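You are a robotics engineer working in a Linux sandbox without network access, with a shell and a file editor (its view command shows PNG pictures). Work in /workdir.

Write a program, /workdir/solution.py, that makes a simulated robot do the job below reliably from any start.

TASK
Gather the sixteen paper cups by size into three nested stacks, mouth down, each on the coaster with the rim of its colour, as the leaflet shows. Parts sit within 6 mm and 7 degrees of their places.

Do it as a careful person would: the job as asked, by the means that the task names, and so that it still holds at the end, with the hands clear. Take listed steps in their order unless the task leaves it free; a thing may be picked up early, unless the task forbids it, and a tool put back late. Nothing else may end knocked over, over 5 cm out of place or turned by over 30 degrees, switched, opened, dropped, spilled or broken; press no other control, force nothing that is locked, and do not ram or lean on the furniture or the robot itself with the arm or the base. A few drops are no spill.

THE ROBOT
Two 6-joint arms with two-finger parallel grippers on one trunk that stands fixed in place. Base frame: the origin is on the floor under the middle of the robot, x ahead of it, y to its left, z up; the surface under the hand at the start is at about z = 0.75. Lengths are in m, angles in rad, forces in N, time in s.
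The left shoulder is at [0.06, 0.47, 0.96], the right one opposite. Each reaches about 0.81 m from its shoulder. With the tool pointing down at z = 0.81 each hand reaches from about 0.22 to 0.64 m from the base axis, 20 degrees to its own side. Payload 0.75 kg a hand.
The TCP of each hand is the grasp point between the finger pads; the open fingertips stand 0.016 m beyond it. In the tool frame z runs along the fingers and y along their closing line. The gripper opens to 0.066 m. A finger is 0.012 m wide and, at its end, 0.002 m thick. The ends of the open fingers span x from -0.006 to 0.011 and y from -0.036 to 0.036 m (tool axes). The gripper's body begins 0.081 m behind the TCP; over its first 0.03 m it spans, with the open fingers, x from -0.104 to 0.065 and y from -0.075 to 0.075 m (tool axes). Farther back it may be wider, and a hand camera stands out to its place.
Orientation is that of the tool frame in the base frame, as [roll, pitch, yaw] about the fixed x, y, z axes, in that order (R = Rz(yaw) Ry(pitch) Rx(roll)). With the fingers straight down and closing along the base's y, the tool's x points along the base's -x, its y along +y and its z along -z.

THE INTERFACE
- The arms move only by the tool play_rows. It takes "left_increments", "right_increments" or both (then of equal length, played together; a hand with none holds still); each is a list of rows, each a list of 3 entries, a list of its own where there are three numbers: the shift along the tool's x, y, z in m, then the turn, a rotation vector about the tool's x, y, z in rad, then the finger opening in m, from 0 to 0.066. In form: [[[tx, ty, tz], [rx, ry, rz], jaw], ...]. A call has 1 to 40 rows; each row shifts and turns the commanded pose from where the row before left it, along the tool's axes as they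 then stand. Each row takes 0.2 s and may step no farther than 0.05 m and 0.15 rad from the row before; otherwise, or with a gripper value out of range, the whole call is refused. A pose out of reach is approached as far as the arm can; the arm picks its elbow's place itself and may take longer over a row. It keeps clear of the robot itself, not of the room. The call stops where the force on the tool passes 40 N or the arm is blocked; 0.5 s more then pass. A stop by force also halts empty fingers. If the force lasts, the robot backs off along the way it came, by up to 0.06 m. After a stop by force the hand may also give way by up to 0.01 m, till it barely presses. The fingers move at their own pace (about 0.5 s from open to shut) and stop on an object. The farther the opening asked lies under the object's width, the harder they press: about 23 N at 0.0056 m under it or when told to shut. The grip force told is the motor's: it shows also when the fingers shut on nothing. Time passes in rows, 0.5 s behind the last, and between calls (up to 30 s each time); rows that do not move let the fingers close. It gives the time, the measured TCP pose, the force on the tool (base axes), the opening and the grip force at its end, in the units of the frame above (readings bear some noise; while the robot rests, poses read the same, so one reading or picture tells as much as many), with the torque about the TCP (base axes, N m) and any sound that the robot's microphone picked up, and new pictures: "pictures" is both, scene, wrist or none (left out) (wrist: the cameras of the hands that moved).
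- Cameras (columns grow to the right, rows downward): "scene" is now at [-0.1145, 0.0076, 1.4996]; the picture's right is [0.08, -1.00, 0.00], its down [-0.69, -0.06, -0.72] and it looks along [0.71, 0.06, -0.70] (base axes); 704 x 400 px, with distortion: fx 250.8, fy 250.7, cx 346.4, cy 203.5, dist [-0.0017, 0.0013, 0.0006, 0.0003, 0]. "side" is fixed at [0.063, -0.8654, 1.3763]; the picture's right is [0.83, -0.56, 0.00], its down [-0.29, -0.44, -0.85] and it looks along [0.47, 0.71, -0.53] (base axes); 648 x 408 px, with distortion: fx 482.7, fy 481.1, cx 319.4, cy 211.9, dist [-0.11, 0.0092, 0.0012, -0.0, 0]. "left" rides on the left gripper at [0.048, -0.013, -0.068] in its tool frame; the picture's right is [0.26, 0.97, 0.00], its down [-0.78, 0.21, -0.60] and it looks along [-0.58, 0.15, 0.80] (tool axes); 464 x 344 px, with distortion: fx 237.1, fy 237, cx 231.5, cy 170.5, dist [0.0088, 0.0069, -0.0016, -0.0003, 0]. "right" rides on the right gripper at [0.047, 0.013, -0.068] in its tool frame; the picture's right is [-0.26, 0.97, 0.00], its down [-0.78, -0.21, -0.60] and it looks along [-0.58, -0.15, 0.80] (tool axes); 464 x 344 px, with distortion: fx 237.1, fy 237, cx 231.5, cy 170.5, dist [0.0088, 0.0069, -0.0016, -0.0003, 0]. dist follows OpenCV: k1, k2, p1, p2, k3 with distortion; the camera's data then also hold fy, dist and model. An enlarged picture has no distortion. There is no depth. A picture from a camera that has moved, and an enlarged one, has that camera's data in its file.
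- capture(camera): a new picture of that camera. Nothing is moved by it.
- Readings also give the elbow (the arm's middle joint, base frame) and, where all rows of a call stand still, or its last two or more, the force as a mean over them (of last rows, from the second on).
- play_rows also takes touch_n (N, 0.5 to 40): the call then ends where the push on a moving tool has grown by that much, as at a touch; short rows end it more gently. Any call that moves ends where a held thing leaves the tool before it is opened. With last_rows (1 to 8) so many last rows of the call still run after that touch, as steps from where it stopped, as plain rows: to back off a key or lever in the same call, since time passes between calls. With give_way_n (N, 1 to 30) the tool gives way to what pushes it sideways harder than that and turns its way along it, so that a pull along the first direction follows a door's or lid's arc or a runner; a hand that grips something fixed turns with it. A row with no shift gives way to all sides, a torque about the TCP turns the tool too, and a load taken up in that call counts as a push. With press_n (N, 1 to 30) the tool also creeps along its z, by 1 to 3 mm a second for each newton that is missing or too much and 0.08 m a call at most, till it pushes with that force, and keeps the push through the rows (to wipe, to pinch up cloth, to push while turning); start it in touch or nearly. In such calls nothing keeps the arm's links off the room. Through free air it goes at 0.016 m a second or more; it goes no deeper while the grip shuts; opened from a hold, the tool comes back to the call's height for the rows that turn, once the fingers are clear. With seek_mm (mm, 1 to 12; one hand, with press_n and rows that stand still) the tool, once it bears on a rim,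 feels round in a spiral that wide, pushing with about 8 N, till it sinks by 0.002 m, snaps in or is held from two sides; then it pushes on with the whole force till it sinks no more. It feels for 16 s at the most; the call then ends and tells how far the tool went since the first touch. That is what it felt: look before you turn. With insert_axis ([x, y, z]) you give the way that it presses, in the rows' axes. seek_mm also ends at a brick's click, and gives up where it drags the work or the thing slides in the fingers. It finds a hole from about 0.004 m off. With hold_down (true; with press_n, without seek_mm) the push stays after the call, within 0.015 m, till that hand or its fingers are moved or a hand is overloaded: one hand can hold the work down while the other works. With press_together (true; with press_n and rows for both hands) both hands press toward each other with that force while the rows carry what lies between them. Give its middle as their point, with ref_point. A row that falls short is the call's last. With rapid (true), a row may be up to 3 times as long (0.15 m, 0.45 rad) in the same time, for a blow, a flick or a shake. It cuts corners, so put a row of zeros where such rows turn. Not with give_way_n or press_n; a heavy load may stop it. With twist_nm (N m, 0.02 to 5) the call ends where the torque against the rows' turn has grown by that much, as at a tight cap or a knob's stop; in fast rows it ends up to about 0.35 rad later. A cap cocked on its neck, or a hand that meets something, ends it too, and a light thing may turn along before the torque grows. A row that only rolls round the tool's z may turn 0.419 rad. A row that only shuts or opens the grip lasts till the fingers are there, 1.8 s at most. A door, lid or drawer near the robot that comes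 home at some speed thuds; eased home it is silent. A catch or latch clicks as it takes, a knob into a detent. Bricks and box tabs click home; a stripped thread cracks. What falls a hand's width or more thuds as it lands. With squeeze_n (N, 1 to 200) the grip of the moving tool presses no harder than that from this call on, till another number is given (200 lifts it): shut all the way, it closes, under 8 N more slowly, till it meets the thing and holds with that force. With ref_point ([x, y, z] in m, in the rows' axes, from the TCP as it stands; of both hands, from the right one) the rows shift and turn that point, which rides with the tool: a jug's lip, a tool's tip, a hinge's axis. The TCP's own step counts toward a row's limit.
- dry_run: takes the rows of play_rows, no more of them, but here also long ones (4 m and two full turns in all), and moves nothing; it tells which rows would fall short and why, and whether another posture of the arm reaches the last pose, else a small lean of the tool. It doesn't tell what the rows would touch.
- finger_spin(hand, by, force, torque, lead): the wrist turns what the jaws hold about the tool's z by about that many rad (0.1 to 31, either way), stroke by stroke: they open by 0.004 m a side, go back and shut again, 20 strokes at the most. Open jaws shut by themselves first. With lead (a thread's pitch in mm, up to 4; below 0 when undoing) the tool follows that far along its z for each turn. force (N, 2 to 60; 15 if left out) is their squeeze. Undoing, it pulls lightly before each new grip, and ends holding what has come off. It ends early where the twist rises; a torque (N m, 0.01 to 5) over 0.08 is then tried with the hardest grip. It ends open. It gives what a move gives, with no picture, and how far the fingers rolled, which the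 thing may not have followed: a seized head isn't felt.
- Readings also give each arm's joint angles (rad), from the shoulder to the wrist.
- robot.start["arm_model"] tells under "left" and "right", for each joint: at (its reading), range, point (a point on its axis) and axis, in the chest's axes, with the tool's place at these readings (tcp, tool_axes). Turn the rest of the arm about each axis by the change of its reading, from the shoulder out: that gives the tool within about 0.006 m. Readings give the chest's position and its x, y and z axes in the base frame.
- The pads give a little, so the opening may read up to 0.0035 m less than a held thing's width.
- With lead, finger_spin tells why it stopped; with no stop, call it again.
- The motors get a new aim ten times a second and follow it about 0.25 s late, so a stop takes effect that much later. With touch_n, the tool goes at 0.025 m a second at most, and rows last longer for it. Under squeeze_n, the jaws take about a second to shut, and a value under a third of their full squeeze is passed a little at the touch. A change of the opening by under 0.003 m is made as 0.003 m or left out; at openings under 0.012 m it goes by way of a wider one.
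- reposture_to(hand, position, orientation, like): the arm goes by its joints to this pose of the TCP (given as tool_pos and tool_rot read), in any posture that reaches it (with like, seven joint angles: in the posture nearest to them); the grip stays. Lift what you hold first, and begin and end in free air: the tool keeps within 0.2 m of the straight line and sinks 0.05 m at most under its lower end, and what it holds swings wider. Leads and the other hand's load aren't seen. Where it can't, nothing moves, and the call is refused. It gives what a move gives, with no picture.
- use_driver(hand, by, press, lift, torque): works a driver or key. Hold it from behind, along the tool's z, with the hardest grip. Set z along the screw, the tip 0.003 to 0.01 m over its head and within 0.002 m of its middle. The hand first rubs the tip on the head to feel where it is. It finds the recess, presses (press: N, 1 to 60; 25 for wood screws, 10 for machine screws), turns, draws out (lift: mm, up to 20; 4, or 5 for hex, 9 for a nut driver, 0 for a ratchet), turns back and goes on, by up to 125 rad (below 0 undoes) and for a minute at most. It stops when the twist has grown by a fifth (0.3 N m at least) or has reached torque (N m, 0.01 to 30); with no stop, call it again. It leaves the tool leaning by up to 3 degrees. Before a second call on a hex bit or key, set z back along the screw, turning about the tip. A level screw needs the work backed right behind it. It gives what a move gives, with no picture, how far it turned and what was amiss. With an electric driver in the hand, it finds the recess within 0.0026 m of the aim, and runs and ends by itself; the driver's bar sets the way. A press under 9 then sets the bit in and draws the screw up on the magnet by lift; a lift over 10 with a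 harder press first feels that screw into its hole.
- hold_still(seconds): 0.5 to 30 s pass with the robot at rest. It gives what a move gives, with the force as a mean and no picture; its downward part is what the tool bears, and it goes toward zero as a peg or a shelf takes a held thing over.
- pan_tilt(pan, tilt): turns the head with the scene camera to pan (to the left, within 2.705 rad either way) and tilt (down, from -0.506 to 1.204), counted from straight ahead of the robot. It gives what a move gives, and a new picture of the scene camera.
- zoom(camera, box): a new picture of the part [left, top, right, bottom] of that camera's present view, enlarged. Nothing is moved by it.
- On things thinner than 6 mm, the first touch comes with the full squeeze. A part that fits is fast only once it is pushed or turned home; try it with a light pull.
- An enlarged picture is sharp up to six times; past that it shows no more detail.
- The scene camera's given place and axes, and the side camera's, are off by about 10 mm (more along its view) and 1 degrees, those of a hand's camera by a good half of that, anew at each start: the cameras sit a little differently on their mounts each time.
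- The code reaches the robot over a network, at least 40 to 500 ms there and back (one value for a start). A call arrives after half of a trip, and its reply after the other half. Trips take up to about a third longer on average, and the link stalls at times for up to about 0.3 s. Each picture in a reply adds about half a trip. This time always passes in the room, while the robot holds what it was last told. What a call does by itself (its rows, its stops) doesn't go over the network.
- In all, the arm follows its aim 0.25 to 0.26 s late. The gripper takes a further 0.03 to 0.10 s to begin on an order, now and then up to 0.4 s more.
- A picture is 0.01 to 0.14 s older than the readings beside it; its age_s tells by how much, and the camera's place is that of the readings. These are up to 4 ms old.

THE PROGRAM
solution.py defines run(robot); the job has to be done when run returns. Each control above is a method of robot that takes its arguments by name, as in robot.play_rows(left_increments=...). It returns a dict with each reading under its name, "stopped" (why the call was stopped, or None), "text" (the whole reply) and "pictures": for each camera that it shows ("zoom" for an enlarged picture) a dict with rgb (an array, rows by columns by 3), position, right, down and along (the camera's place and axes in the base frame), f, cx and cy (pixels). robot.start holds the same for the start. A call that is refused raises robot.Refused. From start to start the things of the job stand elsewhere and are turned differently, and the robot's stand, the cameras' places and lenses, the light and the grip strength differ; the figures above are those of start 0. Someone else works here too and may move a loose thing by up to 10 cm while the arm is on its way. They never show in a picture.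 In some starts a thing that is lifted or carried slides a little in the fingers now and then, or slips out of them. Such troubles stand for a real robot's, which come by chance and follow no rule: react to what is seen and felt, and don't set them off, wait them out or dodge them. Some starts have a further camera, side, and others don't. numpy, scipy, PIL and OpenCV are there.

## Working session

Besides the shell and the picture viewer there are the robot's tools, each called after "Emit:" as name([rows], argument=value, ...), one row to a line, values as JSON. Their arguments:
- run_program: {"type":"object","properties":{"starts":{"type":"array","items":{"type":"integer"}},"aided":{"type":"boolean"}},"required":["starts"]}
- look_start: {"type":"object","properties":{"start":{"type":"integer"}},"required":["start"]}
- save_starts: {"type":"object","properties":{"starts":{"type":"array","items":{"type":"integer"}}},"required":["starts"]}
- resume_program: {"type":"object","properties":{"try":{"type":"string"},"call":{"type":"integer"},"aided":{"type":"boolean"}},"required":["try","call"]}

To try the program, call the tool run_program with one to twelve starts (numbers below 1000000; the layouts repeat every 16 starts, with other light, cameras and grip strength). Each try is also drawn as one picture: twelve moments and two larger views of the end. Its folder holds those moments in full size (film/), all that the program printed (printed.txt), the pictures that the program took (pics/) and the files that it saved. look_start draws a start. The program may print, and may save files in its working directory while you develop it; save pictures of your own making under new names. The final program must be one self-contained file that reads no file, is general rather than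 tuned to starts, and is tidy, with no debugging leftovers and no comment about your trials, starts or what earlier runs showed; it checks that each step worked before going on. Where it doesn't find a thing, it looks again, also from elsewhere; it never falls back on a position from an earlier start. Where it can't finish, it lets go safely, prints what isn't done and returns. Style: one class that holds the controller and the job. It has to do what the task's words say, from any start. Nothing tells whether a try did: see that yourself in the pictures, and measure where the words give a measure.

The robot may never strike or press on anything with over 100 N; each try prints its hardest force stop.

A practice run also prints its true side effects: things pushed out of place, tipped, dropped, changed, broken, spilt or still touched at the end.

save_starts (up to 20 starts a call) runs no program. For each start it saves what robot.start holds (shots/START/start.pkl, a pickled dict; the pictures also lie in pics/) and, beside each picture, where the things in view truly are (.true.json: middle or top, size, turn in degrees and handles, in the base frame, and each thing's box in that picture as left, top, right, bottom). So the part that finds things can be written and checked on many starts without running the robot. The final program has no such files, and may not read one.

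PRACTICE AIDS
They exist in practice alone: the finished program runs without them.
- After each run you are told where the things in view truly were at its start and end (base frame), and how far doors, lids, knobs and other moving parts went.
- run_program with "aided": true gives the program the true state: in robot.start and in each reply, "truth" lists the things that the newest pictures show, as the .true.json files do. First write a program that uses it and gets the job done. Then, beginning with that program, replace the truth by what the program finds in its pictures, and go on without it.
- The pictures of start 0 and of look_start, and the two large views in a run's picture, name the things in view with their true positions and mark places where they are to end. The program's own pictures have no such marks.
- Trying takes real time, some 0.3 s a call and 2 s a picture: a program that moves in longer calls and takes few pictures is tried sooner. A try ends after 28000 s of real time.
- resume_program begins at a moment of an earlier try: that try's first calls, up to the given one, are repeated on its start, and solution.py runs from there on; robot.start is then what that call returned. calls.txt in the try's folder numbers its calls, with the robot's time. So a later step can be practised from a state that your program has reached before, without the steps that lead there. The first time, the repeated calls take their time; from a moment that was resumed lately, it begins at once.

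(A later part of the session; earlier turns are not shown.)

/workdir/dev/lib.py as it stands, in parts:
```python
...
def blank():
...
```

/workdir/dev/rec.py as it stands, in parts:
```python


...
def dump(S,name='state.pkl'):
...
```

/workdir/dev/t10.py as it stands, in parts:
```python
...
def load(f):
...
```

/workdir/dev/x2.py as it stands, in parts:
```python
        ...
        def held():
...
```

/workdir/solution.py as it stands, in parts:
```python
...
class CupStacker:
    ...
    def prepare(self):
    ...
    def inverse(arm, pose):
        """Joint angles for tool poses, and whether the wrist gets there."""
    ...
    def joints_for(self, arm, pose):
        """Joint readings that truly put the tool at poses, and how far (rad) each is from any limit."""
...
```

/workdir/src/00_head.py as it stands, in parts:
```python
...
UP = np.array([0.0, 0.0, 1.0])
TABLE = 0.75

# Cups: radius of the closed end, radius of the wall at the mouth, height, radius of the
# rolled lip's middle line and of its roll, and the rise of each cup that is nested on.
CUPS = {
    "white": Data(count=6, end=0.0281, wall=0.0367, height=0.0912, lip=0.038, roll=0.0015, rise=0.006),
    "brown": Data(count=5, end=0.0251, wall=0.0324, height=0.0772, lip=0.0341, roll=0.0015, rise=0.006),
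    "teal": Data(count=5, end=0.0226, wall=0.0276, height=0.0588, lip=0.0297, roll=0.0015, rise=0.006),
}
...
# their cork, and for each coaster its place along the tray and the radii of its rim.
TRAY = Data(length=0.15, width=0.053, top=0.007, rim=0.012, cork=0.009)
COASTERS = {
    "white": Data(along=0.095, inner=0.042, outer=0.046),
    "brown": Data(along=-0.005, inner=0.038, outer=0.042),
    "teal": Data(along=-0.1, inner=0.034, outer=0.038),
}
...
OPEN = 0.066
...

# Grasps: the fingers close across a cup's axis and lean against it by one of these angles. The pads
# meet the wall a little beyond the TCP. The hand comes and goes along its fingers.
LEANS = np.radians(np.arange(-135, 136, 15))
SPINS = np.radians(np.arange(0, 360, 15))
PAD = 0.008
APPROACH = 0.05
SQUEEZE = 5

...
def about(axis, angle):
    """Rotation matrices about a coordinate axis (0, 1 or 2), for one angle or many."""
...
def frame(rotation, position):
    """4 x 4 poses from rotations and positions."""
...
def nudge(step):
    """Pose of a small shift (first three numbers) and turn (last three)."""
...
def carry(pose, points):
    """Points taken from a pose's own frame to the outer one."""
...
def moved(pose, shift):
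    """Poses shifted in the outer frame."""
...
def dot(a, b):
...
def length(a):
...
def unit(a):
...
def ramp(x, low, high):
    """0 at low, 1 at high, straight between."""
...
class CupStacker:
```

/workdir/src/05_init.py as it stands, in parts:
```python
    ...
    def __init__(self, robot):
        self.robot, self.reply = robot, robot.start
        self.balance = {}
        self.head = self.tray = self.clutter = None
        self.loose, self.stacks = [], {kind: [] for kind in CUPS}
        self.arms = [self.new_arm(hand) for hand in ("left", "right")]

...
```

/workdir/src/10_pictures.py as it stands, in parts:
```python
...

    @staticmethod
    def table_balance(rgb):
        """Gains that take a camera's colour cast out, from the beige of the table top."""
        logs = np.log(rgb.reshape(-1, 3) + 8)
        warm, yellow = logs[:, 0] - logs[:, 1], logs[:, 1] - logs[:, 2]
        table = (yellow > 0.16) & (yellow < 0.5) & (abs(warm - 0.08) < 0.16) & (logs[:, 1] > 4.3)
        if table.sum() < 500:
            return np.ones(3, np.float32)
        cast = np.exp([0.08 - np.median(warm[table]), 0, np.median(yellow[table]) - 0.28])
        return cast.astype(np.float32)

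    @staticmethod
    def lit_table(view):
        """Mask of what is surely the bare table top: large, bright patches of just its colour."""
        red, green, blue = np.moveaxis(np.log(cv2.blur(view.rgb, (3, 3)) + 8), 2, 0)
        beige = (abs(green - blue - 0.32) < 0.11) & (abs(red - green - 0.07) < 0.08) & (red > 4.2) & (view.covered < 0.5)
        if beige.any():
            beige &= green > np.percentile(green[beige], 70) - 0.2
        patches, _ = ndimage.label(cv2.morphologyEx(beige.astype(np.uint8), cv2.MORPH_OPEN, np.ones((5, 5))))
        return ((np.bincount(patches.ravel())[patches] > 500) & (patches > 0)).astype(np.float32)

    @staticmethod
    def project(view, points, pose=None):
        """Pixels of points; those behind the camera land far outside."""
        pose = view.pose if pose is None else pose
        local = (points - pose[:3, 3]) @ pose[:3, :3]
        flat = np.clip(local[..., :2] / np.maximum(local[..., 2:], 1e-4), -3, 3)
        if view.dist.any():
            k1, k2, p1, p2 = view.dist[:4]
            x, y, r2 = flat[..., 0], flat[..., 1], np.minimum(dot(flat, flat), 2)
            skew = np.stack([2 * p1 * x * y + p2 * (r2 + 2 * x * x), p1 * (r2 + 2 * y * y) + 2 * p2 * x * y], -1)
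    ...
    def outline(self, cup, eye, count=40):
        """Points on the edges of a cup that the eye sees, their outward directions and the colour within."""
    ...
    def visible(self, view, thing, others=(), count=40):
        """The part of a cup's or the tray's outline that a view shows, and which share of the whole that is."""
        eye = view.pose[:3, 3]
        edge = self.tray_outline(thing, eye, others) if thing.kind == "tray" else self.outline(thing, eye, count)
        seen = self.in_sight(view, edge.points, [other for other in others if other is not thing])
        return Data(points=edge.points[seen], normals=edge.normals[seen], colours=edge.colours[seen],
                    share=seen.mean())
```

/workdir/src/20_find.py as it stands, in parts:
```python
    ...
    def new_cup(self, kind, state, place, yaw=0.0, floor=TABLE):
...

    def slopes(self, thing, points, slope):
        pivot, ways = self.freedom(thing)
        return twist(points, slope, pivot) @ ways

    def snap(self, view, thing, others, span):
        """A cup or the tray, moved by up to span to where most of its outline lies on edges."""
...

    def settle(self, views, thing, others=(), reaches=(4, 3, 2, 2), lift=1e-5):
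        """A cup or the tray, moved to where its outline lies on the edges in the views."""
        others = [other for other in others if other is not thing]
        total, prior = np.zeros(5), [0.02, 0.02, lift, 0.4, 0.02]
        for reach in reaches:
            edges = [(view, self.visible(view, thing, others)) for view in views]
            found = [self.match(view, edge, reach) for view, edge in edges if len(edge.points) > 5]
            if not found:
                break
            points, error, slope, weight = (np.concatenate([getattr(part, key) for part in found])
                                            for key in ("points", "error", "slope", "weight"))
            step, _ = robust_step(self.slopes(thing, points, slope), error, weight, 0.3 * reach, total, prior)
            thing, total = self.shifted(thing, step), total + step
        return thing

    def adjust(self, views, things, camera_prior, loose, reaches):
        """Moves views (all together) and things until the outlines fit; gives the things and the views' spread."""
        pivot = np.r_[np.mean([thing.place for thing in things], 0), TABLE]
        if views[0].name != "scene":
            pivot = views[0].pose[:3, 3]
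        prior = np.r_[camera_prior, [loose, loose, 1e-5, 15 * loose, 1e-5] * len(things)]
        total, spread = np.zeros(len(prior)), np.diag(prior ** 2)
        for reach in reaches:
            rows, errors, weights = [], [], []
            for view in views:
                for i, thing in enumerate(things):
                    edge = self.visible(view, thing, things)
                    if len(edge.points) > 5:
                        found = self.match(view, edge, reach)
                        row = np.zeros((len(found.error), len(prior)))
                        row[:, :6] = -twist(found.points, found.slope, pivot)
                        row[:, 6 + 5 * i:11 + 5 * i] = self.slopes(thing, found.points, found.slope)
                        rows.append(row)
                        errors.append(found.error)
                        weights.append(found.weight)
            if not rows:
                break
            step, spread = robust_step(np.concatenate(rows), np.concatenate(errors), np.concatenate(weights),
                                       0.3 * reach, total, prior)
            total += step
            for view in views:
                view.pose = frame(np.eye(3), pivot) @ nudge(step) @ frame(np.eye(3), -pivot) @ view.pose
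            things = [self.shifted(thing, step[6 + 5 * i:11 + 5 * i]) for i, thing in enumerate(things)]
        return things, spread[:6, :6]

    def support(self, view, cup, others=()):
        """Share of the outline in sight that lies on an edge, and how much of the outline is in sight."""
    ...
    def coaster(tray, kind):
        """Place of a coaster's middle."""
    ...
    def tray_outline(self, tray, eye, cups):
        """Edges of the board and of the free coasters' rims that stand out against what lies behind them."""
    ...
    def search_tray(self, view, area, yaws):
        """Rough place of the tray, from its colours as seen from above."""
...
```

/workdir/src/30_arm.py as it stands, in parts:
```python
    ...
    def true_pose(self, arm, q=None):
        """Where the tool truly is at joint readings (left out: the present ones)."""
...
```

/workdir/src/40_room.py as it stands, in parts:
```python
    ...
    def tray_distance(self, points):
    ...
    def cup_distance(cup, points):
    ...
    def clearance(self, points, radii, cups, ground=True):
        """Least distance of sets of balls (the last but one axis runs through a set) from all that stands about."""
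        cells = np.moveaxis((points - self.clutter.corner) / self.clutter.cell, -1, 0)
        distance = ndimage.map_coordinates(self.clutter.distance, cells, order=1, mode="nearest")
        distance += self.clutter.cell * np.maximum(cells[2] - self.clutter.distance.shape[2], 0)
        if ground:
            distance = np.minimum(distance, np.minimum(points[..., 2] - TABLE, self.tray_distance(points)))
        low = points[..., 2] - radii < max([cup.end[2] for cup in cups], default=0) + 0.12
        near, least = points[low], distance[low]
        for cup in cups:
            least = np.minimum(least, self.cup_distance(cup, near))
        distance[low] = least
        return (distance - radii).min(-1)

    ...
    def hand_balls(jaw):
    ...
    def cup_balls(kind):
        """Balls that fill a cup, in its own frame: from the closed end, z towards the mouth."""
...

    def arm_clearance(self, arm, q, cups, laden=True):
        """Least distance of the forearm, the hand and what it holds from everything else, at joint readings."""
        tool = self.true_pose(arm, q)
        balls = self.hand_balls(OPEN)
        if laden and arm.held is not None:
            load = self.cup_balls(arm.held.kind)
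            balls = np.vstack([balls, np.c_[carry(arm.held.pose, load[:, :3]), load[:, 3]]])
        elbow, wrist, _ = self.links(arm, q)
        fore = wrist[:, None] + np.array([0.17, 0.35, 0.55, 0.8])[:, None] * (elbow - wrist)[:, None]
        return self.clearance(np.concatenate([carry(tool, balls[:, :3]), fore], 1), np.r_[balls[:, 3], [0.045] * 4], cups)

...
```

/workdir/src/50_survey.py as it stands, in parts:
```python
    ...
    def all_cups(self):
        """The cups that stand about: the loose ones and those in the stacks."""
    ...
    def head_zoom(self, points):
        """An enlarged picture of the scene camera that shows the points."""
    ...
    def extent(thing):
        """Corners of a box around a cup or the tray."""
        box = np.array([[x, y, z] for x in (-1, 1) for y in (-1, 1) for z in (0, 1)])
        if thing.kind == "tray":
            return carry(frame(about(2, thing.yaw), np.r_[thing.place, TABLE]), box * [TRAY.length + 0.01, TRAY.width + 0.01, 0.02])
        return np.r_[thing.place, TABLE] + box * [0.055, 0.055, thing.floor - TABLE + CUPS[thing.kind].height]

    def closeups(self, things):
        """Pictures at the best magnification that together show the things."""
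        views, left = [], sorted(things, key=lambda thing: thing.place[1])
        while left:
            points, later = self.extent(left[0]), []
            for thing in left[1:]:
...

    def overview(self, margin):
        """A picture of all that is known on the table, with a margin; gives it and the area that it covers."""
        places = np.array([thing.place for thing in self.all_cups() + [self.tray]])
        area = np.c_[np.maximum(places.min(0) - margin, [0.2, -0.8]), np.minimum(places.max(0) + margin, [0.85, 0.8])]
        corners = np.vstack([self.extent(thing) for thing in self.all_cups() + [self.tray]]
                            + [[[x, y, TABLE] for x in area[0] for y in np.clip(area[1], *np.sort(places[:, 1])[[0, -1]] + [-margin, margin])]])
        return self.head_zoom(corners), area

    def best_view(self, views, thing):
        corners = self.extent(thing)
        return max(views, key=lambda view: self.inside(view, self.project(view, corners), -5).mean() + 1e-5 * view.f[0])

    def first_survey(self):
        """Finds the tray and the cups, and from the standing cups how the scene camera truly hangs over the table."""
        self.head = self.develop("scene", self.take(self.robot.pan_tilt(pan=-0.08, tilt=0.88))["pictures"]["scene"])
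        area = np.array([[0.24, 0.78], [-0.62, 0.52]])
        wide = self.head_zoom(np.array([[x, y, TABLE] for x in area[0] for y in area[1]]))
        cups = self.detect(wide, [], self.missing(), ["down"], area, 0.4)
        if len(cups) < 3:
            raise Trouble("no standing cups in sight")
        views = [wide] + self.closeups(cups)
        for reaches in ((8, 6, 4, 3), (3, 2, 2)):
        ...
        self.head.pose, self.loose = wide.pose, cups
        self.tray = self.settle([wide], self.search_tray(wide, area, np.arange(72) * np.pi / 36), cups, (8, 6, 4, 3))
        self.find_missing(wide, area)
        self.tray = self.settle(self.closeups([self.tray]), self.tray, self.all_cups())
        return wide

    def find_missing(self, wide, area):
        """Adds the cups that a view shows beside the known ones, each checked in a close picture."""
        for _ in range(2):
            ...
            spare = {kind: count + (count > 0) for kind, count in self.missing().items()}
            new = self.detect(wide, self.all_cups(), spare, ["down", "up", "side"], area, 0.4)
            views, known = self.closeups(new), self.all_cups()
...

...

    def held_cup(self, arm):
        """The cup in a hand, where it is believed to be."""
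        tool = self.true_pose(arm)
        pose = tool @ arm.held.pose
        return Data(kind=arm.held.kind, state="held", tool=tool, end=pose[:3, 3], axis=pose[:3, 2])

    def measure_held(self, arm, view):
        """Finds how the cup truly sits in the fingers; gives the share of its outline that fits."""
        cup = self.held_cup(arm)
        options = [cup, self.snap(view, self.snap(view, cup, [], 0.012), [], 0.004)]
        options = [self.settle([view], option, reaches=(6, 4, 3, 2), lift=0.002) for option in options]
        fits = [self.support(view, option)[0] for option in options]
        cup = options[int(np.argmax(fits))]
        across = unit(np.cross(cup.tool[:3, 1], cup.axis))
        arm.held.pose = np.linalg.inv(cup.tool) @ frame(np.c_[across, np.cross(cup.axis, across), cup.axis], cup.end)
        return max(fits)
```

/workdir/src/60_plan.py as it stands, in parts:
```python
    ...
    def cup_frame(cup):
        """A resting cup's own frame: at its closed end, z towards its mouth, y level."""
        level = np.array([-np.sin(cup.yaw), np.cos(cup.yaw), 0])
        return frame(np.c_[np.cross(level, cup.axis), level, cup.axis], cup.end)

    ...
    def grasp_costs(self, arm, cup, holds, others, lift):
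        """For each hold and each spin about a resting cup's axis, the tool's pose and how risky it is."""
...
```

View /workdir/pics/m.png

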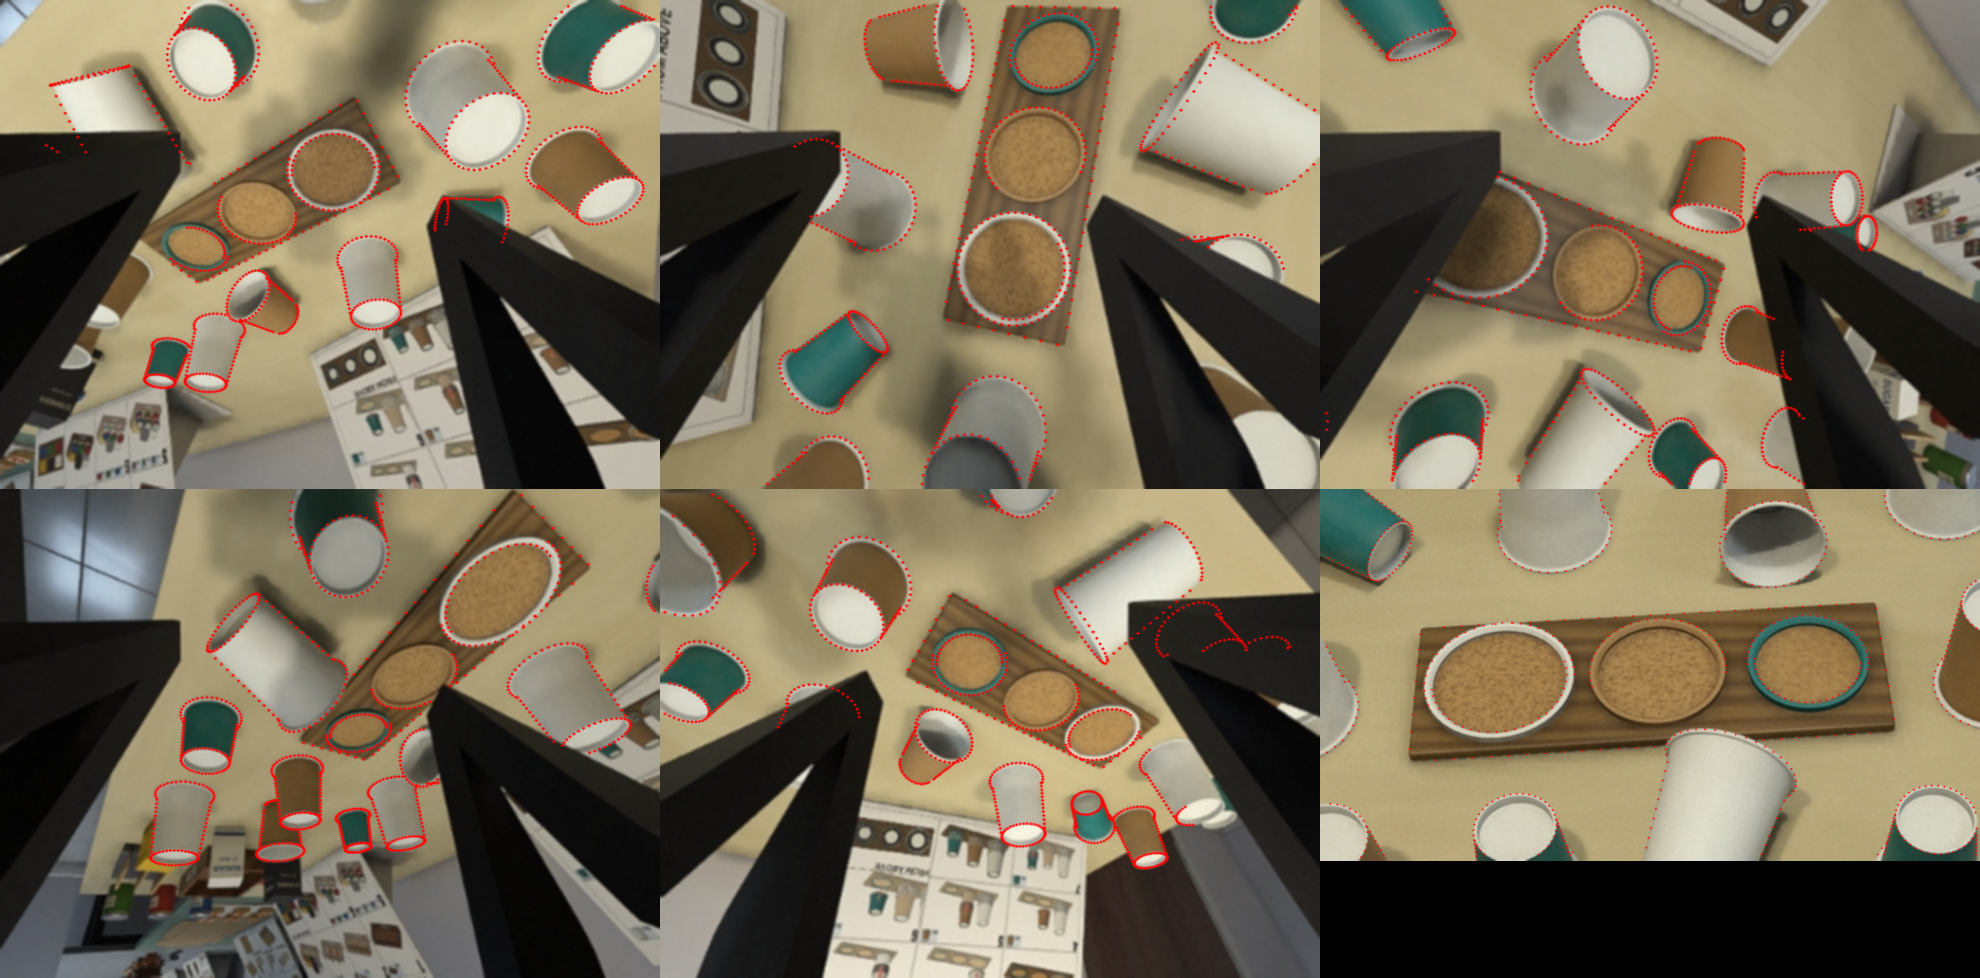

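```bash
cd /workdir && python3 - <<'EOF'
p='src/00_head.py'; s=open(p).read()
s=s.replace("TRAY = Data(length=0.15, width=0.053, top=0.007, rim=0.012, cork=0.009)","TRAY = Data(length=0.15, width=0.052, top=0.006, rim=0.012, cork=0.0075)")
s=s.replace("along=0.095, inner=0.042, outer=0.046","along=0.096, inner=0.0422, outer=0.0472").replace("along=-0.005, inner=0.038, outer=0.042","along=-0.004, inner=0.0382, outer=0.0432").replace("along=-0.1, inner=0.034, outer=0.038","along=-0.1, inner=0.0341, outer=0.0387")
s=s.replace("rise=0.006","rise=0.009").replace("SQUEEZE = 5","SQUEEZE = 4")
s=s.replace('''TABLE = 0.75
''','''TABLE = 0.75
AREA = np.array([[0.24, 0.78], [-0.62, 0.52]])
''')
open(p,'w').write(s)

p='src/10_pictures.py'; s=open(p).read()
s=s.replace('''        edge = self.tray_outline(thing, eye, others) if thing.kind == "tray" else self.outline(thing, eye, count)
''','''        if thing.kind == "tray":
            edge = self.tray_outline(thing, eye, others)
        elif thing.state == "held":
            squash = np.eye(3) + (thing.squash - 1) * np.outer(thing.tool[:3, 1], thing.tool[:3, 1])
            edge = self.outline(thing, thing.end + np.linalg.solve(squash, eye - thing.end), count)
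            edge.points = thing.end + (edge.points - thing.end) @ squash
        else:
            edge = self.outline(thing, eye, count)
''')
open(p,'w').write(s)

p='src/20_find.py'; s=open(p).read()
a=s.index('    @staticmethod\n    def freedom'); b=s.index('    def slopes(')
s=s[:a]+'''    @staticmethod
    def freedom(thing):
        """A pivot and five ways in which a thing may be off: two likely shifts, a third shift and two turns."""
        if thing.state == "held":
            x, y, z = thing.tool[:3, :3].T
            pivot, shifts, turns = thing.tool[:3, 3] + PAD * z, [x, z, y], [y, unit(np.cross(y, thing.axis))]
        else:
            level = np.array([-np.sin(thing.yaw), np.cos(thing.yaw), 0])
            pivot, shifts = np.r_[thing.place, thing.floor], np.eye(3)
            turns = [UP if thing.state == "side" else np.cross(level, UP), level]
        return pivot, np.c_[np.vstack([np.transpose(shifts), np.zeros((3, 3))]), np.vstack([np.zeros((3, 2)), np.transpose(turns)])]

    def shifted(self, thing, step):
        """A cup or the tray, moved by so much of each of its five freedoms."""
        new = Data(**vars(thing))
        if thing.state != "held":
            new.place, new.floor = thing.place + step[:2], thing.floor + step[2]
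            new.yaw = thing.yaw + step[3] * (thing.state == "side")
        if thing.kind != "tray":
            pivot, ways = self.freedom(thing)
            change = nudge(ways @ step)
            new.end, new.axis = pivot + carry(change, thing.end - pivot), change[:3, :3] @ thing.axis
        return new

    @staticmethod
    def on_table(thing, spread):
        """Spreads of the five freedoms of a thing that rests on the table."""
        return [spread, spread, 1e-5, 15 * spread if thing.state == "side" else 1e-5, 1e-5]

'''+s[b:]
s=s.replace('''reaches=(4, 3, 2, 2), lift=1e-5):''','''reaches=(4, 3, 2, 2), prior=None):''')
s=s.replace("total, prior = np.zeros(5), [0.02, 0.02, lift, 0.4, 0.02]","total, prior = np.zeros(5), prior or self.on_table(thing, 0.02)")
s=s.replace("prior = np.r_[camera_prior, [loose, loose, 1e-5, 15 * loose, 1e-5] * len(things)]","prior = np.concatenate([camera_prior] + [self.on_table(thing, loose) for thing in things])")
open(p,'w').write(s)

p='src/50_survey.py'; s=open(p).read()
a=s.index('    def overview'); b=s.index('    def best_view')
s=s[:a]+'''    def overview(self):
        return self.head_zoom(np.array([[x, y, TABLE] for x in AREA[0] for y in AREA[1]]))

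'''+s[b:]
s=s.replace('''        area = np.array([[0.24, 0.78], [-0.62, 0.52]])
        wide = self.head_zoom(np.array([[x, y, TABLE] for x in area[0] for y in area[1]]))
''','''        wide = self.overview()
''')
s=s.replace('["down"], area, 0.4','["down"], AREA, 0.4').replace("self.search_tray(wide, area,","self.search_tray(wide, AREA,").replace("self.find_missing(wide, area)","self.find_missing(wide)").replace("def find_missing(self, wide, area)","def find_missing(self, wide)").replace('["down", "up", "side"], area, 0.4','["down", "up", "side"], AREA, 0.4')
s=s.replace('''    def find_missing(''','''    def gone(self, view, cups):
        """Those of the cups that a view shows not to be where they were."""
        fits = [self.support(view, cup, self.all_cups()) for cup in cups]
        return [cup for cup, (edges, share) in zip(cups, fits) if share > 0.4 and edges < 0.4]

    def survey(self):
        """With the arms aside, checks that everything is where it was, and finds what is not."""
        wide = self.overview()
        gone = self.gone(wide, self.loose)
        self.loose = [cup for cup in self.loose if not any(cup is other for other in gone)]
        self.find_missing(wide)

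    def find_missing(''')
a=s.index('    def held_cup')
s=s[:a]+'''    def held_cup(self, arm):
        """The cup in a hand, where it is believed to be, and by how much the fingers squash it."""
        tool, size = self.true_pose(arm), CUPS[arm.held.kind]
        pose = tool @ arm.held.pose
        depth = dot(carry(tool, 2 * PAD * UP) - pose[:3, 3], pose[:3, 2])
        width = 2 * (size.end + (size.wall - size.end) * depth / size.height)
        return Data(kind=arm.held.kind, state="held", tool=tool, end=pose[:3, 3], axis=pose[:3, 2],
                    squash=min(1, self.reply[arm.name + "_gripper_width"] / width))

    def agreement(self, views, cup, others):
        """Share of a cup's outline, over all that the views show of it, that lies on edges."""
        edges, shares = np.transpose([self.support(view, cup, others) for view in views])
        return edges @ shares / max(shares.sum(), 0.4)

    def measure_held(self, arm, views):
        """Finds how the cup truly sits in the fingers; gives the share of its outline that fits."""
        cup, others = self.held_cup(arm), self.all_cups()
        best = self.settle(views, cup, others, (5, 4, 3, 2), [0.001, 0.001, 0.001, 0.01, 0.005])
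        needed = self.agreement(views, best, others) + 0.08
        for view in views:
            slid = self.snap(view, self.snap(view, cup, others, 0.014), others, 0.005)
            slid = self.settle(views, slid, others, (8, 6, 4, 3, 2), [0.005, 0.005, 0.001, 0.06, 0.01])
            if self.agreement(views, slid, others) > needed:
                best, needed = slid, self.agreement(views, slid, others)
        across = unit(np.cross(cup.tool[:3, 1], best.axis))
        arm.held.pose = np.linalg.inv(cup.tool) @ frame(np.c_[across, np.cross(best.axis, across), best.axis], best.end)
        return self.agreement(views, best, others)
'''
open(p,'w').write(s)

p='src/60_plan.py'; s=open(p).read()
s=s.replace('''        level = np.array([-np.sin(cup.yaw), np.cos(cup.yaw), 0])
        return frame(np.c_[np.cross(level, cup.axis), level, cup.axis], cup.end)''','''        across = unit(np.cross([-np.sin(cup.yaw), np.cos(cup.yaw), 0], cup.axis))
        return frame(np.c_[across, np.cross(cup.axis, across), cup.axis], cup.end)''')
s+='''
    # ---------------------------------------------------------------- planning a cup's way

    def seat(self, kind):
        """A cup where the next one of its kind is to stand, and from how high it has to come down."""
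        size, stack = CUPS[kind], self.stacks[kind]
        if stack:
            seat = self.new_cup(kind, "down", stack[-1].end[:2], floor=stack[-1].floor + size.rise)
        else:
            seat = self.new_cup(kind, "down", self.coaster(self.tray, kind), floor=TABLE + TRAY.cork)
        seat.lift, seat.drop, seat.risk = (size.height + 0.008, 0.01, 0) if stack else (0.035, 0.002, 0)
        return seat

    def spots(self, kind, others, lying):
        """Cups as they could be put down on the free parts of the table."""
        grid = np.stack(np.meshgrid(np.arange(0.27, 0.67, 0.01), np.arange(-0.6, 0.5, 0.01)), -1).reshape(-1, 2)
        cells = ((grid - self.clutter.corner[:2]) / self.clutter.cell).T
        edge = ndimage.map_coordinates(self.clutter.free, cells, order=1)
        points = np.c_[grid, np.full(len(grid), TABLE + 0.01)]
        room = np.minimum.reduce([edge - 0.005, self.tray_distance(points)]
                                 + [self.cup_distance(cup, points + [[[0, 0, 0]], [[0, 0, 0.025]]]).min(0) for cup in others])
        patch = np.floor((grid - grid[0]) / 0.1 + 1e-6) @ [1, 10]
        balls, spots = self.cup_balls(kind), []
        for index in (np.argmax(room * (patch == one)) for one in np.unique(patch[room > CUPS[kind].lip + 0.012])):
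            options = [("down", 0)] + [("side", yaw) for yaw in SPINS[::2] if lying and edge[index] > 0.075]
            for state, yaw in options:
                spot = self.new_cup(kind, state, grid[index], yaw)
                points = carry(self.cup_frame(spot), balls[:, :3])
                clear = min(self.clearance(points, balls[:, 3], others, ground=False),
                            self.tray_distance(np.c_[points[:, :2], np.full(len(points), TABLE)]).min() - 0.005)
                spot.lift, spot.drop, spot.risk = 0.05, 0.002, 0.7 * (state == "side") + ramp(clear, 0.035, 0.01)
                if clear > 0.01:
                    spots.append(spot)
        return spots

    def hold_costs(self, cup, others, lift):
        """For each arm and each lean in turn, how risky it is to take a resting cup, or to leave it so."""
        near = [other for other in others if length(other.place - cup.place) < 0.35]
        holds = self.hold(cup.kind, LEANS)
        return np.concatenate([self.grasp_costs(arm, cup, holds, near, lift)[1].min(1) for arm in self.arms])

    def route(self, cup, relay):
        """The first move of a cup's safest way to its stack, with up to two stops on the table if relay is set."""
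        others, seat = [other for other in self.loose if other is not cup], self.seat(cup.kind)
        stacks = {kind: stack[-1:] + stack[:-1][:1] for kind, stack in self.stacks.items()}
        others += [other for kind in CUPS if kind != cup.kind for other in stacks[kind]]
        first = self.hold_costs(cup, others + stacks[cup.kind], 0.05)
        for place, choice in self.failed:
            first[choice] += 2 * (length(place - cup.place) < 0.03)
        spots = self.spots(cup.kind, others + stacks[cup.kind], cup.state != "down") if relay and np.isfinite(first).any() else []
        stops = [seat] + spots
        costs = np.array([self.hold_costs(seat, others, seat.lift)]
                         + [self.hold_costs(spot, others + stacks[cup.kind], spot.lift) for spot in spots])
        steps = (costs[:, None] + costs).min(2) + MOVE
        risks = np.array([stop.risk for stop in stops])
        left = np.r_[0, np.full(len(spots), np.inf)]
        for _ in range(2):
            left = np.minimum(left, (steps + risks + left).min(1))
        totals = first + costs + (risks + left)[:, None]
        stop, choice = np.unravel_index(totals.argmin(), totals.shape)
        return Data(cost=totals.min(), cup=cup, arm=self.arms[choice // len(LEANS)], choice=choice,
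                    hold=self.hold(cup.kind, LEANS[choice % len(LEANS)]), target=stops[stop], final=stop == 0)

    def plan(self, kind):
        """The best move for any loose cup of a kind, or None."""
        cups = [cup for cup in self.loose if cup.kind == kind]
        for relay, most in ((False, MOVE + 1), (True, np.inf)):
            best = min((self.route(cup, relay) for cup in cups), key=lambda move: move.cost, default=None)
            if best and best.cost < most:
                return best
        return None
'''
open(p,'w').write(s)
p='src/00_head.py'; s=open(p).read()
s=s.replace("SQUEEZE = 4\n","SQUEEZE = 4\nMOVE = 1.5\n")
open(p,'w').write(s)
p='src/05_init.py'; s=open(p).read()
s=s.replace("        self.arms = [","        self.failed = []\n        self.arms = [")
open(p,'w').write(s)
EOF
cat > dev/t17.py <<'EOF'
exec(open('/workdir/dev/lib.py').read())
for n in map(int,sys.argv[1:]):
    S=blank(); S.__dict__.update(pickle.load(open(f'runs/011_start{n}/state.pkl','rb'))); S.failed=[]
    S.clutter=pickle.load(open(f'dev/clutter{n}.pkl','rb'))
    print('start',n)
    for kind in CUPS:
        for _ in range(15):
            if not any(c.kind==kind for c in S.loose): break
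            t=time.time(); m=S.plan(kind)
            if m is None: print('  STUCK',[(c.state,c.place) for c in S.loose if c.kind==kind]); break
            print(f'  {kind} {m.cup.state} {m.cup.place.round(2)} {m.arm.name} lean {np.degrees(LEANS[m.choice%len(LEANS)]):.0f} cost {m.cost:.2f} ->','seat' if m.final else f'{m.target.state} {m.target.place.round(2)} {np.degrees(m.target.yaw):.0f}',f'{time.time()-t:.1f}s')
            S.loose=[c for c in S.loose if c is not m.cup]
            (S.stacks[kind] if m.final else S.loose).append(m.target)
EOF
python3 dev/t17.py 0 6
```

```text
start 0
  white down [ 0.66 -0.36] right lean -15 cost 0.38 -> seat 0.3s
  white down [0.49 0.09] left lean -30 cost 0.58 -> seat 0.2s
  white down [ 0.36 -0.42] right lean -15 cost 0.60 -> seat 0.1s
  white down [0.34 0.18] left lean -30 cost 0.78 -> seat 0.1s
  white down [ 0.64 -0.06] right lean -45 cost 1.31 -> seat 0.1s
  white side [ 0.36 -0.16] right lean 75 cost 2.31 -> seat 0.0s
  brown down [ 0.5  -0.38] right lean 0 cost 0.29 -> seat 0.2s
  brown down [0.33 0.07] right lean -15 cost 0.40 -> seat 0.1s
  brown down [0.62 0.18] left lean -15 cost 2.30 -> down [0.36 0.08] 0 5.5s
  brown down [0.36 0.08] right lean -15 cost 0.50 -> seat 0.1s
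  brown up [ 0.52 -0.49] right lean -135 cost 4.14 -> side [ 0.54 -0.4 ] 300 4.6s
  brown side [ 0.54 -0.4 ] right lean -60 cost 1.08 -> seat 0.0s
  brown side [ 0.66 -0.21] right lean -135 cost 4.67 -> side [ 0.54 -0.4 ] 300 2.0s
  brown side [ 0.54 -0.4 ] right lean -60 cost 1.05 -> seat 0.0s
  teal down [ 0.68 -0.47] right lean -15 cost 0.32 -> seat 0.2s
  teal down [ 0.39 -0.05] right lean -15 cost 0.37 -> seat 0.1s
  teal down [ 0.33 -0.29] right lean 0 cost 0.39 -> seat 0.1s
  teal down [0.47 0.19] left lean 0 cost 2.10 -> down [0.36 0.06] 0 0.7s
  teal down [0.36 0.06] right lean -15 cost 0.34 -> seat 0.1s
  STUCK [('side', array([0.6108, 0.0759]))]
start 6
  white down [0.46 0.25] left lean 0 cost 0.28 -> seat 0.3s
  white down [0.3  0.31] left lean 0 cost 0.49 -> seat 0.2s
  white down [0.63 0.09] left lean -45 cost 1.05 -> seat 0.2s
  white down [ 0.38 -0.32] right lean -45 cost 1.64 -> seat 0.1s
  white down [ 0.59 -0.18] right lean -45 cost 2.22 -> seat 0.1s
  white side [ 0.34 -0.01] left lean 105 cost 3.75 -> side [0.36 0.32] 270 1.8s
  white side [0.36 0.32] left lean -60 cost 1.09 -> seat 0.0s
  brown down [ 0.47 -0.19] right lean -30 cost 0.61 -> seat 0.2s
  brown down [0.59 0.34] left lean -30 cost 0.99 -> seat 0.2s
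  brown down [0.33 0.2 ] left lean 45 cost 0.93 -> seat 0.1s
  brown up [ 0.53 -0.31] right lean -135 cost 4.28 -> side [ 0.41 -0.2 ] 300 2.7s
  brown side [ 0.41 -0.2 ] right lean -75 cost 1.24 -> seat 0.1s
  STUCK [('side', array([ 0.625 , -0.0329]))]
  teal down [ 0.62 -0.29] right lean -15 cost 0.30 -> seat 0.2s
  teal down [ 0.32 -0.13] right lean -15 cost 0.35 -> seat 0.2s
  teal down [0.3 0.1] right lean -30 cost 0.56 -> seat 0.1s
  teal down [0.48 0.36] left lean 0 cost 2.09 -> down [0.34 0.  ] 0 3.2s
  teal down [0.34 0.  ] right lean -15 cost 0.34 -> seat 0.1s
  teal side [0.59 0.24] left lean 90 cost 4.51 -> side [0.33 0.11] 90 2.5s
  teal side [0.33 0.11] right lean 60 cost 1.17 -> seat 0.0s
```

```bash
cd /workdir && python3 - <<'EOF'
p='src/00_head.py'; s=open(p).read()
a=s.index('# Grasps:'); b=s.index('APPROACH =')
s=s[:a]+'''# Grasps: the fingers close across a cup's axis, lean against it by an angle and end some way beyond it.
# They may come from any side of a standing cup, but have to close nearly level on a lying one.
GRASPS = np.array([(lean, beyond) for lean in np.radians(np.arange(-150, 151, 15)) for beyond in (0.014, 0.007)
                   if beyond > 0.01 or abs(lean) > 0.7])
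STANDING_SPINS = np.radians(np.arange(0, 360, 15))
LYING_SPINS = np.radians([flip + tilt for flip in (0, 180) for tilt in range(-40, 41, 8)])
TIP = 0.016
'''+s[b:]
open(p,'w').write(s)
p='src/20_find.py'; s=open(p).read()
s=s.replace("thing.tool[:3, 3] + PAD * z","thing.tool[:3, 3] + TIP / 2 * z")
open(p,'w').write(s)
p='src/50_survey.py'; s=open(p).read()
s=s.replace("2 * PAD * UP","TIP * UP")
open(p,'w').write(s)
p='src/40_room.py'; s=open(p).read()
s=s.replace('''            distance = np.minimum(distance, np.minimum(points[..., 2] - TABLE, self.tray_distance(points)))
''','''            distance = np.minimum(distance, np.minimum(2 * (points[..., 2] - TABLE) - radii, self.tray_distance(points)))
''')
s=s.replace('''        """Least distance of sets of balls (the last but one axis runs through a set) from all that stands about."""''','''        """Least distance of sets of balls from all that stands about; height over the table counts double."""''')
s=s.replace('''    def arm_clearance(self, arm, q, cups, laden=True):''','''    def arm_clearance(self, arm, q, cups, jaw=OPEN, laden=True):''')
s=s.replace("balls = self.hand_balls(OPEN)\n        if laden","balls = self.hand_balls(jaw)\n        if laden")
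open(p,'w').write(s)
p='src/60_plan.py'; s=open(p).read()
a=s.index('    @staticmethod\n    def hold('); b=s.index('    # ---------------------------------------------------------------- planning')
s=s[:a]+'''    @staticmethod
    def holds(kind):
        """The tool's poses in a cup's frame for all the grasps, which take it near its closed end."""
        lean, beyond = GRASPS.T
        depth = (0.011 if kind == "white" else 0.014) + ramp(abs(lean), 0.3, 1.9) * (0.011 if kind == "white" else 0.015)
        return frame(about(1, lean), np.outer(depth, UP)) @ frame(np.eye(3), np.outer(beyond - TIP, UP))

    @staticmethod
    def opening(kind, hold):
        """How wide the fingers open for a hold: fully where they pass the cup's lip."""
        return np.where(hold[..., 2, 2] < -0.35, OPEN, min(OPEN, 2 * CUPS[kind].end + 0.014))

    @staticmethod
    def backed(pose, distance):
        """Tool poses drawn back along the fingers."""
        return moved(pose, -distance * pose[..., :3, 2])

    def grasp_costs(self, arm, cup, holds, others, lift):
        """For each hold and each spin about a resting cup's axis, the tool's pose and how risky it is."""
        spins = LYING_SPINS if cup.state == "side" else STANDING_SPINS
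        poses = self.cup_frame(cup) @ frame(about(2, spins), np.zeros(3)) @ holds[:, None]
        costs = np.full(poses.shape[:2], np.inf)
        jaws = np.broadcast_to(self.opening(cup.kind, holds)[:, None], costs.shape)
        possible = (poses[..., 2, 2] < -0.2) & self.inverse(arm, moved(poses, -0.03 * unit(cup.end - arm.shoulder)))[1]
        for jaw in np.unique(jaws[possible]):
            usable = possible & (jaws == jaw)
            chosen = poses[usable]
            q, room = self.joints_for(arm, np.stack([chosen, self.backed(chosen, APPROACH / 2), self.backed(chosen, APPROACH),
                                                     moved(chosen, lift / 2 * UP), moved(chosen, lift * UP)]))
            swing, room = abs(q - q[0]).max((0, 2)), room.min(0)
            reached = (room > 0.03) & (swing < 1.0)
            usable[usable] = reached
            if not reached.any():
                continue
            q, chosen = q[:, reached], chosen[reached]
            clear = self.arm_clearance(arm, q.reshape(-1, 6), others, jaw, False).reshape(len(q), -1).min(0)
            balls = self.hand_balls(jaw)
            balls = balls[balls[:, 2] < -0.015]
            own = (self.cup_distance(cup, carry(chosen, balls[:, :3])) - balls[:, 3]).min(-1)
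            cost = (4 * ramp(clear, 0.022, 0.002) ** 2 + 2 * ramp(own, 0.004, 0.0) + ramp(room[reached], 0.25, 0.03)
                    + swing[reached] + 0.5 * (1 + chosen[:, 2, 2]) + 2 * abs(chosen[:, 2, 1]) + 0.08 * abs(q[0][:, [3, 5]]).sum(1))
            costs[usable] = np.where((clear > 0.003) & (own > 0), cost, np.inf)
        return poses, costs

'''+s[b:]
s=s.replace("SPINS[::2] if lying","STANDING_SPINS[::2] if lying")
s=s.replace('''        holds = self.hold(cup.kind, LEANS)
        return np.concatenate([self.grasp_costs(arm, cup, holds, near, lift)[1].min(1) for arm in self.arms])''','''        holds, shallow = self.holds(cup.kind), 0.3 * (GRASPS[:, 1] < 0.01)
        return np.concatenate([self.grasp_costs(arm, cup, holds, near, lift)[1].min(1) + shallow for arm in self.arms])''')
s=s.replace("each lean in turn","each grasp in turn")
s=s.replace("choice // len(LEANS)","choice // len(GRASPS)").replace("hold=self.hold(cup.kind, LEANS[choice % len(LEANS)])","hold=self.holds(cup.kind)[choice % len(GRASPS)]")
a=s.index('    def plan(self')
s=s[:a]+'''    def full_stack(self, kind):
        """The lowest and the highest cup of a finished stack."""
        size, place = CUPS[kind], self.coaster(self.tray, kind)
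        return [self.new_cup(kind, "down", place, floor=TABLE + TRAY.cork + n * size.rise) for n in (0, size.count - 1)]

    def urgency(self, cup):
        """How much riskier it gets to take a cup once the stack of its kind has grown."""
        others = [other for other in self.all_cups() if other is not cup]
        now = self.hold_costs(cup, others, 0.05).min()
        later = self.hold_costs(cup, [other for other in others if other.kind != cup.kind] + self.full_stack(cup.kind), 0.05).min()
        return min(later, 8) - min(now, 8)

    def plan(self, kind):
        """The best move for any loose cup of a kind, or None."""
        cups = [cup for cup in self.loose if cup.kind == kind]
        urgent = [cup for cup in cups if len(cups) > 1 and self.urgency(cup) > 0.5]
        for group, relay, most in ((urgent, False, MOVE + 1), (urgent, True, np.inf), (cups, False, MOVE + 1), (cups, True, np.inf)):
            best = min((self.route(cup, relay) for cup in group), key=lambda move: move.cost, default=None)
            if best and best.cost < most:
                return best
        return None
'''
open(p,'w').write(s)
EOF
cat > dev/x6.py <<'EOF'
def run(robot):
    S=CupStacker(robot); t=time.time()
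    views=S.prepare()
    print(len(S.loose),' '.join(f'{c.kind[0]}{c.state[0]}{c.score:.2f}' for c in S.loose),round(time.time()-t),[len(a.shots) for a in S.arms])
    dump(S)
EOF
cat src/*.py dev/rec.py dev/x6.py > solution.py
```

```text
(no output)
```

Emit:
run_program(starts=[0,1,2,3,4,5,6,7])

```text
start 0: the program ran to its end; ended at 125 s after 82 calls; force stops 0; side effects: none; picture: runs/012_start0/film.png
truly, at the start (base frame, m): 
truly, at the end (base frame, m): 
16 td0.82 bd0.93 bd0.93 wd0.88 wd0.83 td0.78 bd0.94 td0.87 td0.87 wd0.78 wd0.70 wd0.72 bu0.92 ts0.86 bs0.76 ws0.72 65 [10, 9]

start 1: the program ran to its end; ended at 137 s after 82 calls; force stops 0; side effects: none; picture: runs/012_start1/film.png
truly, at the start (base frame, m): 
truly, at the end (base frame, m): 
16 wd0.85 bd0.94 bd0.94 wd0.90 wd0.86 bd0.93 td0.95 td0.91 td0.90 td0.91 wd0.71 wd0.74 bu0.91 ts0.85 bs0.85 ws0.79 63 [10, 9]

start 2: the program ran to its end; ended at 145 s after 82 calls; force stops 0; side effects: none; picture: runs/012_start2/film.png
truly, at the start (base frame, m): 
truly, at the end (base frame, m): 
16 bd0.94 bd0.95 bd0.91 td0.93 td0.91 td0.89 wd0.90 wd0.87 wd0.78 td0.94 wd0.87 wd0.70 ts0.92 bu0.91 bs0.85 ws0.79 70 [10, 9]

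start 3: the program ran to its end; ended at 139 s after 81 calls; force stops 0; side effects: none; picture: runs/012_start3/film.png
truly, at the start (base frame, m): 
truly, at the end (base frame, m): 
16 wd0.87 bd0.95 bd0.95 bd0.95 td0.92 wd0.80 wd0.77 td0.87 wd0.77 td0.89 wd0.70 td0.74 bu0.88 bs0.87 ts0.86 ws0.77 65 [10, 8]

start 4: the program ran to its end; ended at 125 s after 80 calls; force stops 0; side effects: none; picture: runs/012_start4/film.png
truly, at the start (base frame, m): 
truly, at the end (base frame, m): 
16 wd0.89 bd0.94 wd0.89 wd0.84 bd0.94 bd0.93 wd0.81 td0.91 td0.90 td0.90 wd0.76 td0.80 ts0.91 bu0.88 bs0.83 ws0.82 63 [10, 8]

start 5: the program ran to its end; ended at 125 s after 83 calls; force stops 0; side effects: none; picture: runs/012_start5/film.png
truly, at the start (base frame, m): 
truly, at the end (base frame, m): 
16 wd0.92 bd0.94 bd0.94 bd0.93 wd0.80 td0.92 wd0.72 wd0.74 td0.85 td0.94 td0.90 wd0.66 bu0.90 ts0.85 bs0.83 ws0.80 62 [10, 9]

start 6: the program ran to its end; ended at 134 s after 81 calls; force stops 0; side effects: none; picture: runs/012_start6/film.png
truly, at the start (base frame, m): 
truly, at the end (base frame, m): 
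16 wd0.86 bd0.95 bd0.95 bd0.92 td0.93 td0.87 td0.89 wd0.72 wd0.73 wd0.77 wd0.68 td0.70 bu0.90 bs0.87 ws0.86 ts0.85 67 [10, 8]

start 7: the program ran to its end; ended at 131 s after 82 calls; force stops 0; side effects: none; picture: runs/012_start7/film.png
truly, at the start (base frame, m): 
truly, at the end (base frame, m): 
16 wd0.88 wd0.81 bd0.93 td0.91 wd0.82 bd0.95 bd0.92 td0.90 td0.91 wd0.78 td0.89 wd0.67 ts0.92 bu0.92 bs0.84 ws0.77 63 [10, 9]
```

Emit:
run_program(starts=[8,9,10,11,12,13,14,15])

```text
start 8: the program ran to its end; ended at 133 s after 82 calls; force stops 0; side effects: none; picture: runs/013_start8/film.png
truly, at the start (base frame, m): 
truly, at the end (base frame, m): 
16 wd0.91 wd0.92 wd0.88 wd0.87 bd0.94 td0.95 bd0.92 td0.92 bd0.92 td0.91 td0.89 wd0.70 bu0.91 ts0.89 bs0.87 ws0.80 60 [10, 9]

start 9: the program ran to its end; ended at 132 s after 86 calls; force stops 0; side effects: none; picture: runs/013_start9/film.png
truly, at the start (base frame, m): 
truly, at the end (base frame, m): 
16 bd0.94 bd0.94 wd0.89 wd0.85 td0.94 bd0.93 td0.92 td0.92 wd0.81 wd0.77 td0.90 wd0.68 bu0.91 ts0.90 bs0.88 ws0.79 62 [10, 9]

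start 10: the program ran to its end; ended at 140 s after 82 calls; force stops 0; side effects: none; picture: runs/013_start10/film.png
truly, at the start (base frame, m): 
truly, at the end (base frame, m): 
16 wd0.89 bd0.94 wd0.89 td0.88 bd0.95 td0.91 td0.85 td0.90 wd0.84 wd0.78 bd0.91 wd0.70 bu0.91 bs0.87 ts0.84 ws0.78 63 [10, 9]

start 11: the program ran to its end; ended at 152 s after 79 calls; force stops 0; side effects: none; picture: runs/013_start11/film.png
truly, at the start (base frame, m): 
truly, at the end (base frame, m): 
16 bd0.94 bd0.94 bd0.94 td0.93 wd0.82 wd0.80 wd0.79 td0.94 wd0.79 td0.90 td0.87 wd0.70 bu0.90 bs0.88 ws0.87 ts0.86 63 [10, 8]

start 12: the program ran to its end; ended at 132 s after 79 calls; force stops 0; side effects: none; picture: runs/013_start12/film.png
truly, at the start (base frame, m): 
truly, at the end (base frame, m): 
16 wd0.93 wd0.86 wd0.90 td0.92 bd0.95 td0.92 bd0.87 td0.90 bd0.87 td0.91 wd0.85 wd0.73 bu0.90 ts0.88 bs0.83 ws0.82 60 [10, 8]

start 13: the program ran to its end; ended at 143 s after 83 calls; force stops 0; side effects: none; picture: runs/013_start13/film.png
truly, at the start (base frame, m): 
truly, at the end (base frame, m): 
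16 bd0.95 wd0.90 bd0.94 wd0.87 bd0.93 wd0.77 td0.94 td0.92 wd0.81 td0.91 td0.90 wd0.74 bu0.87 bs0.86 ws0.85 ts0.70 61 [10, 8]

start 14: the program ran to its end; ended at 165 s after 83 calls; force stops 0; side effects: none; picture: runs/013_start14/film.png
truly, at the start (base frame, m): 
truly, at the end (base frame, m): 
16 bd0.95 bd0.95 bd0.93 wd0.82 wd0.84 td0.91 td0.92 wd0.76 td0.90 td0.93 wd0.69 wd0.65 ts0.93 bu0.90 bs0.85 ws0.75 67 [10, 9]

start 15: the program ran to its end; ended at 158 s after 82 calls; force stops 0; side effects: none; picture: runs/013_start15/film.png
truly, at the start (base frame, m): 
truly, at the end (base frame, m): 
16 wd0.89 wd0.77 td0.93 bd0.95 wd0.83 td0.85 wd0.88 td0.90 bd0.95 wd0.77 td0.76 bd0.94 bu0.90 bs0.87 ts0.86 ws0.78 68 [10, 9]
```

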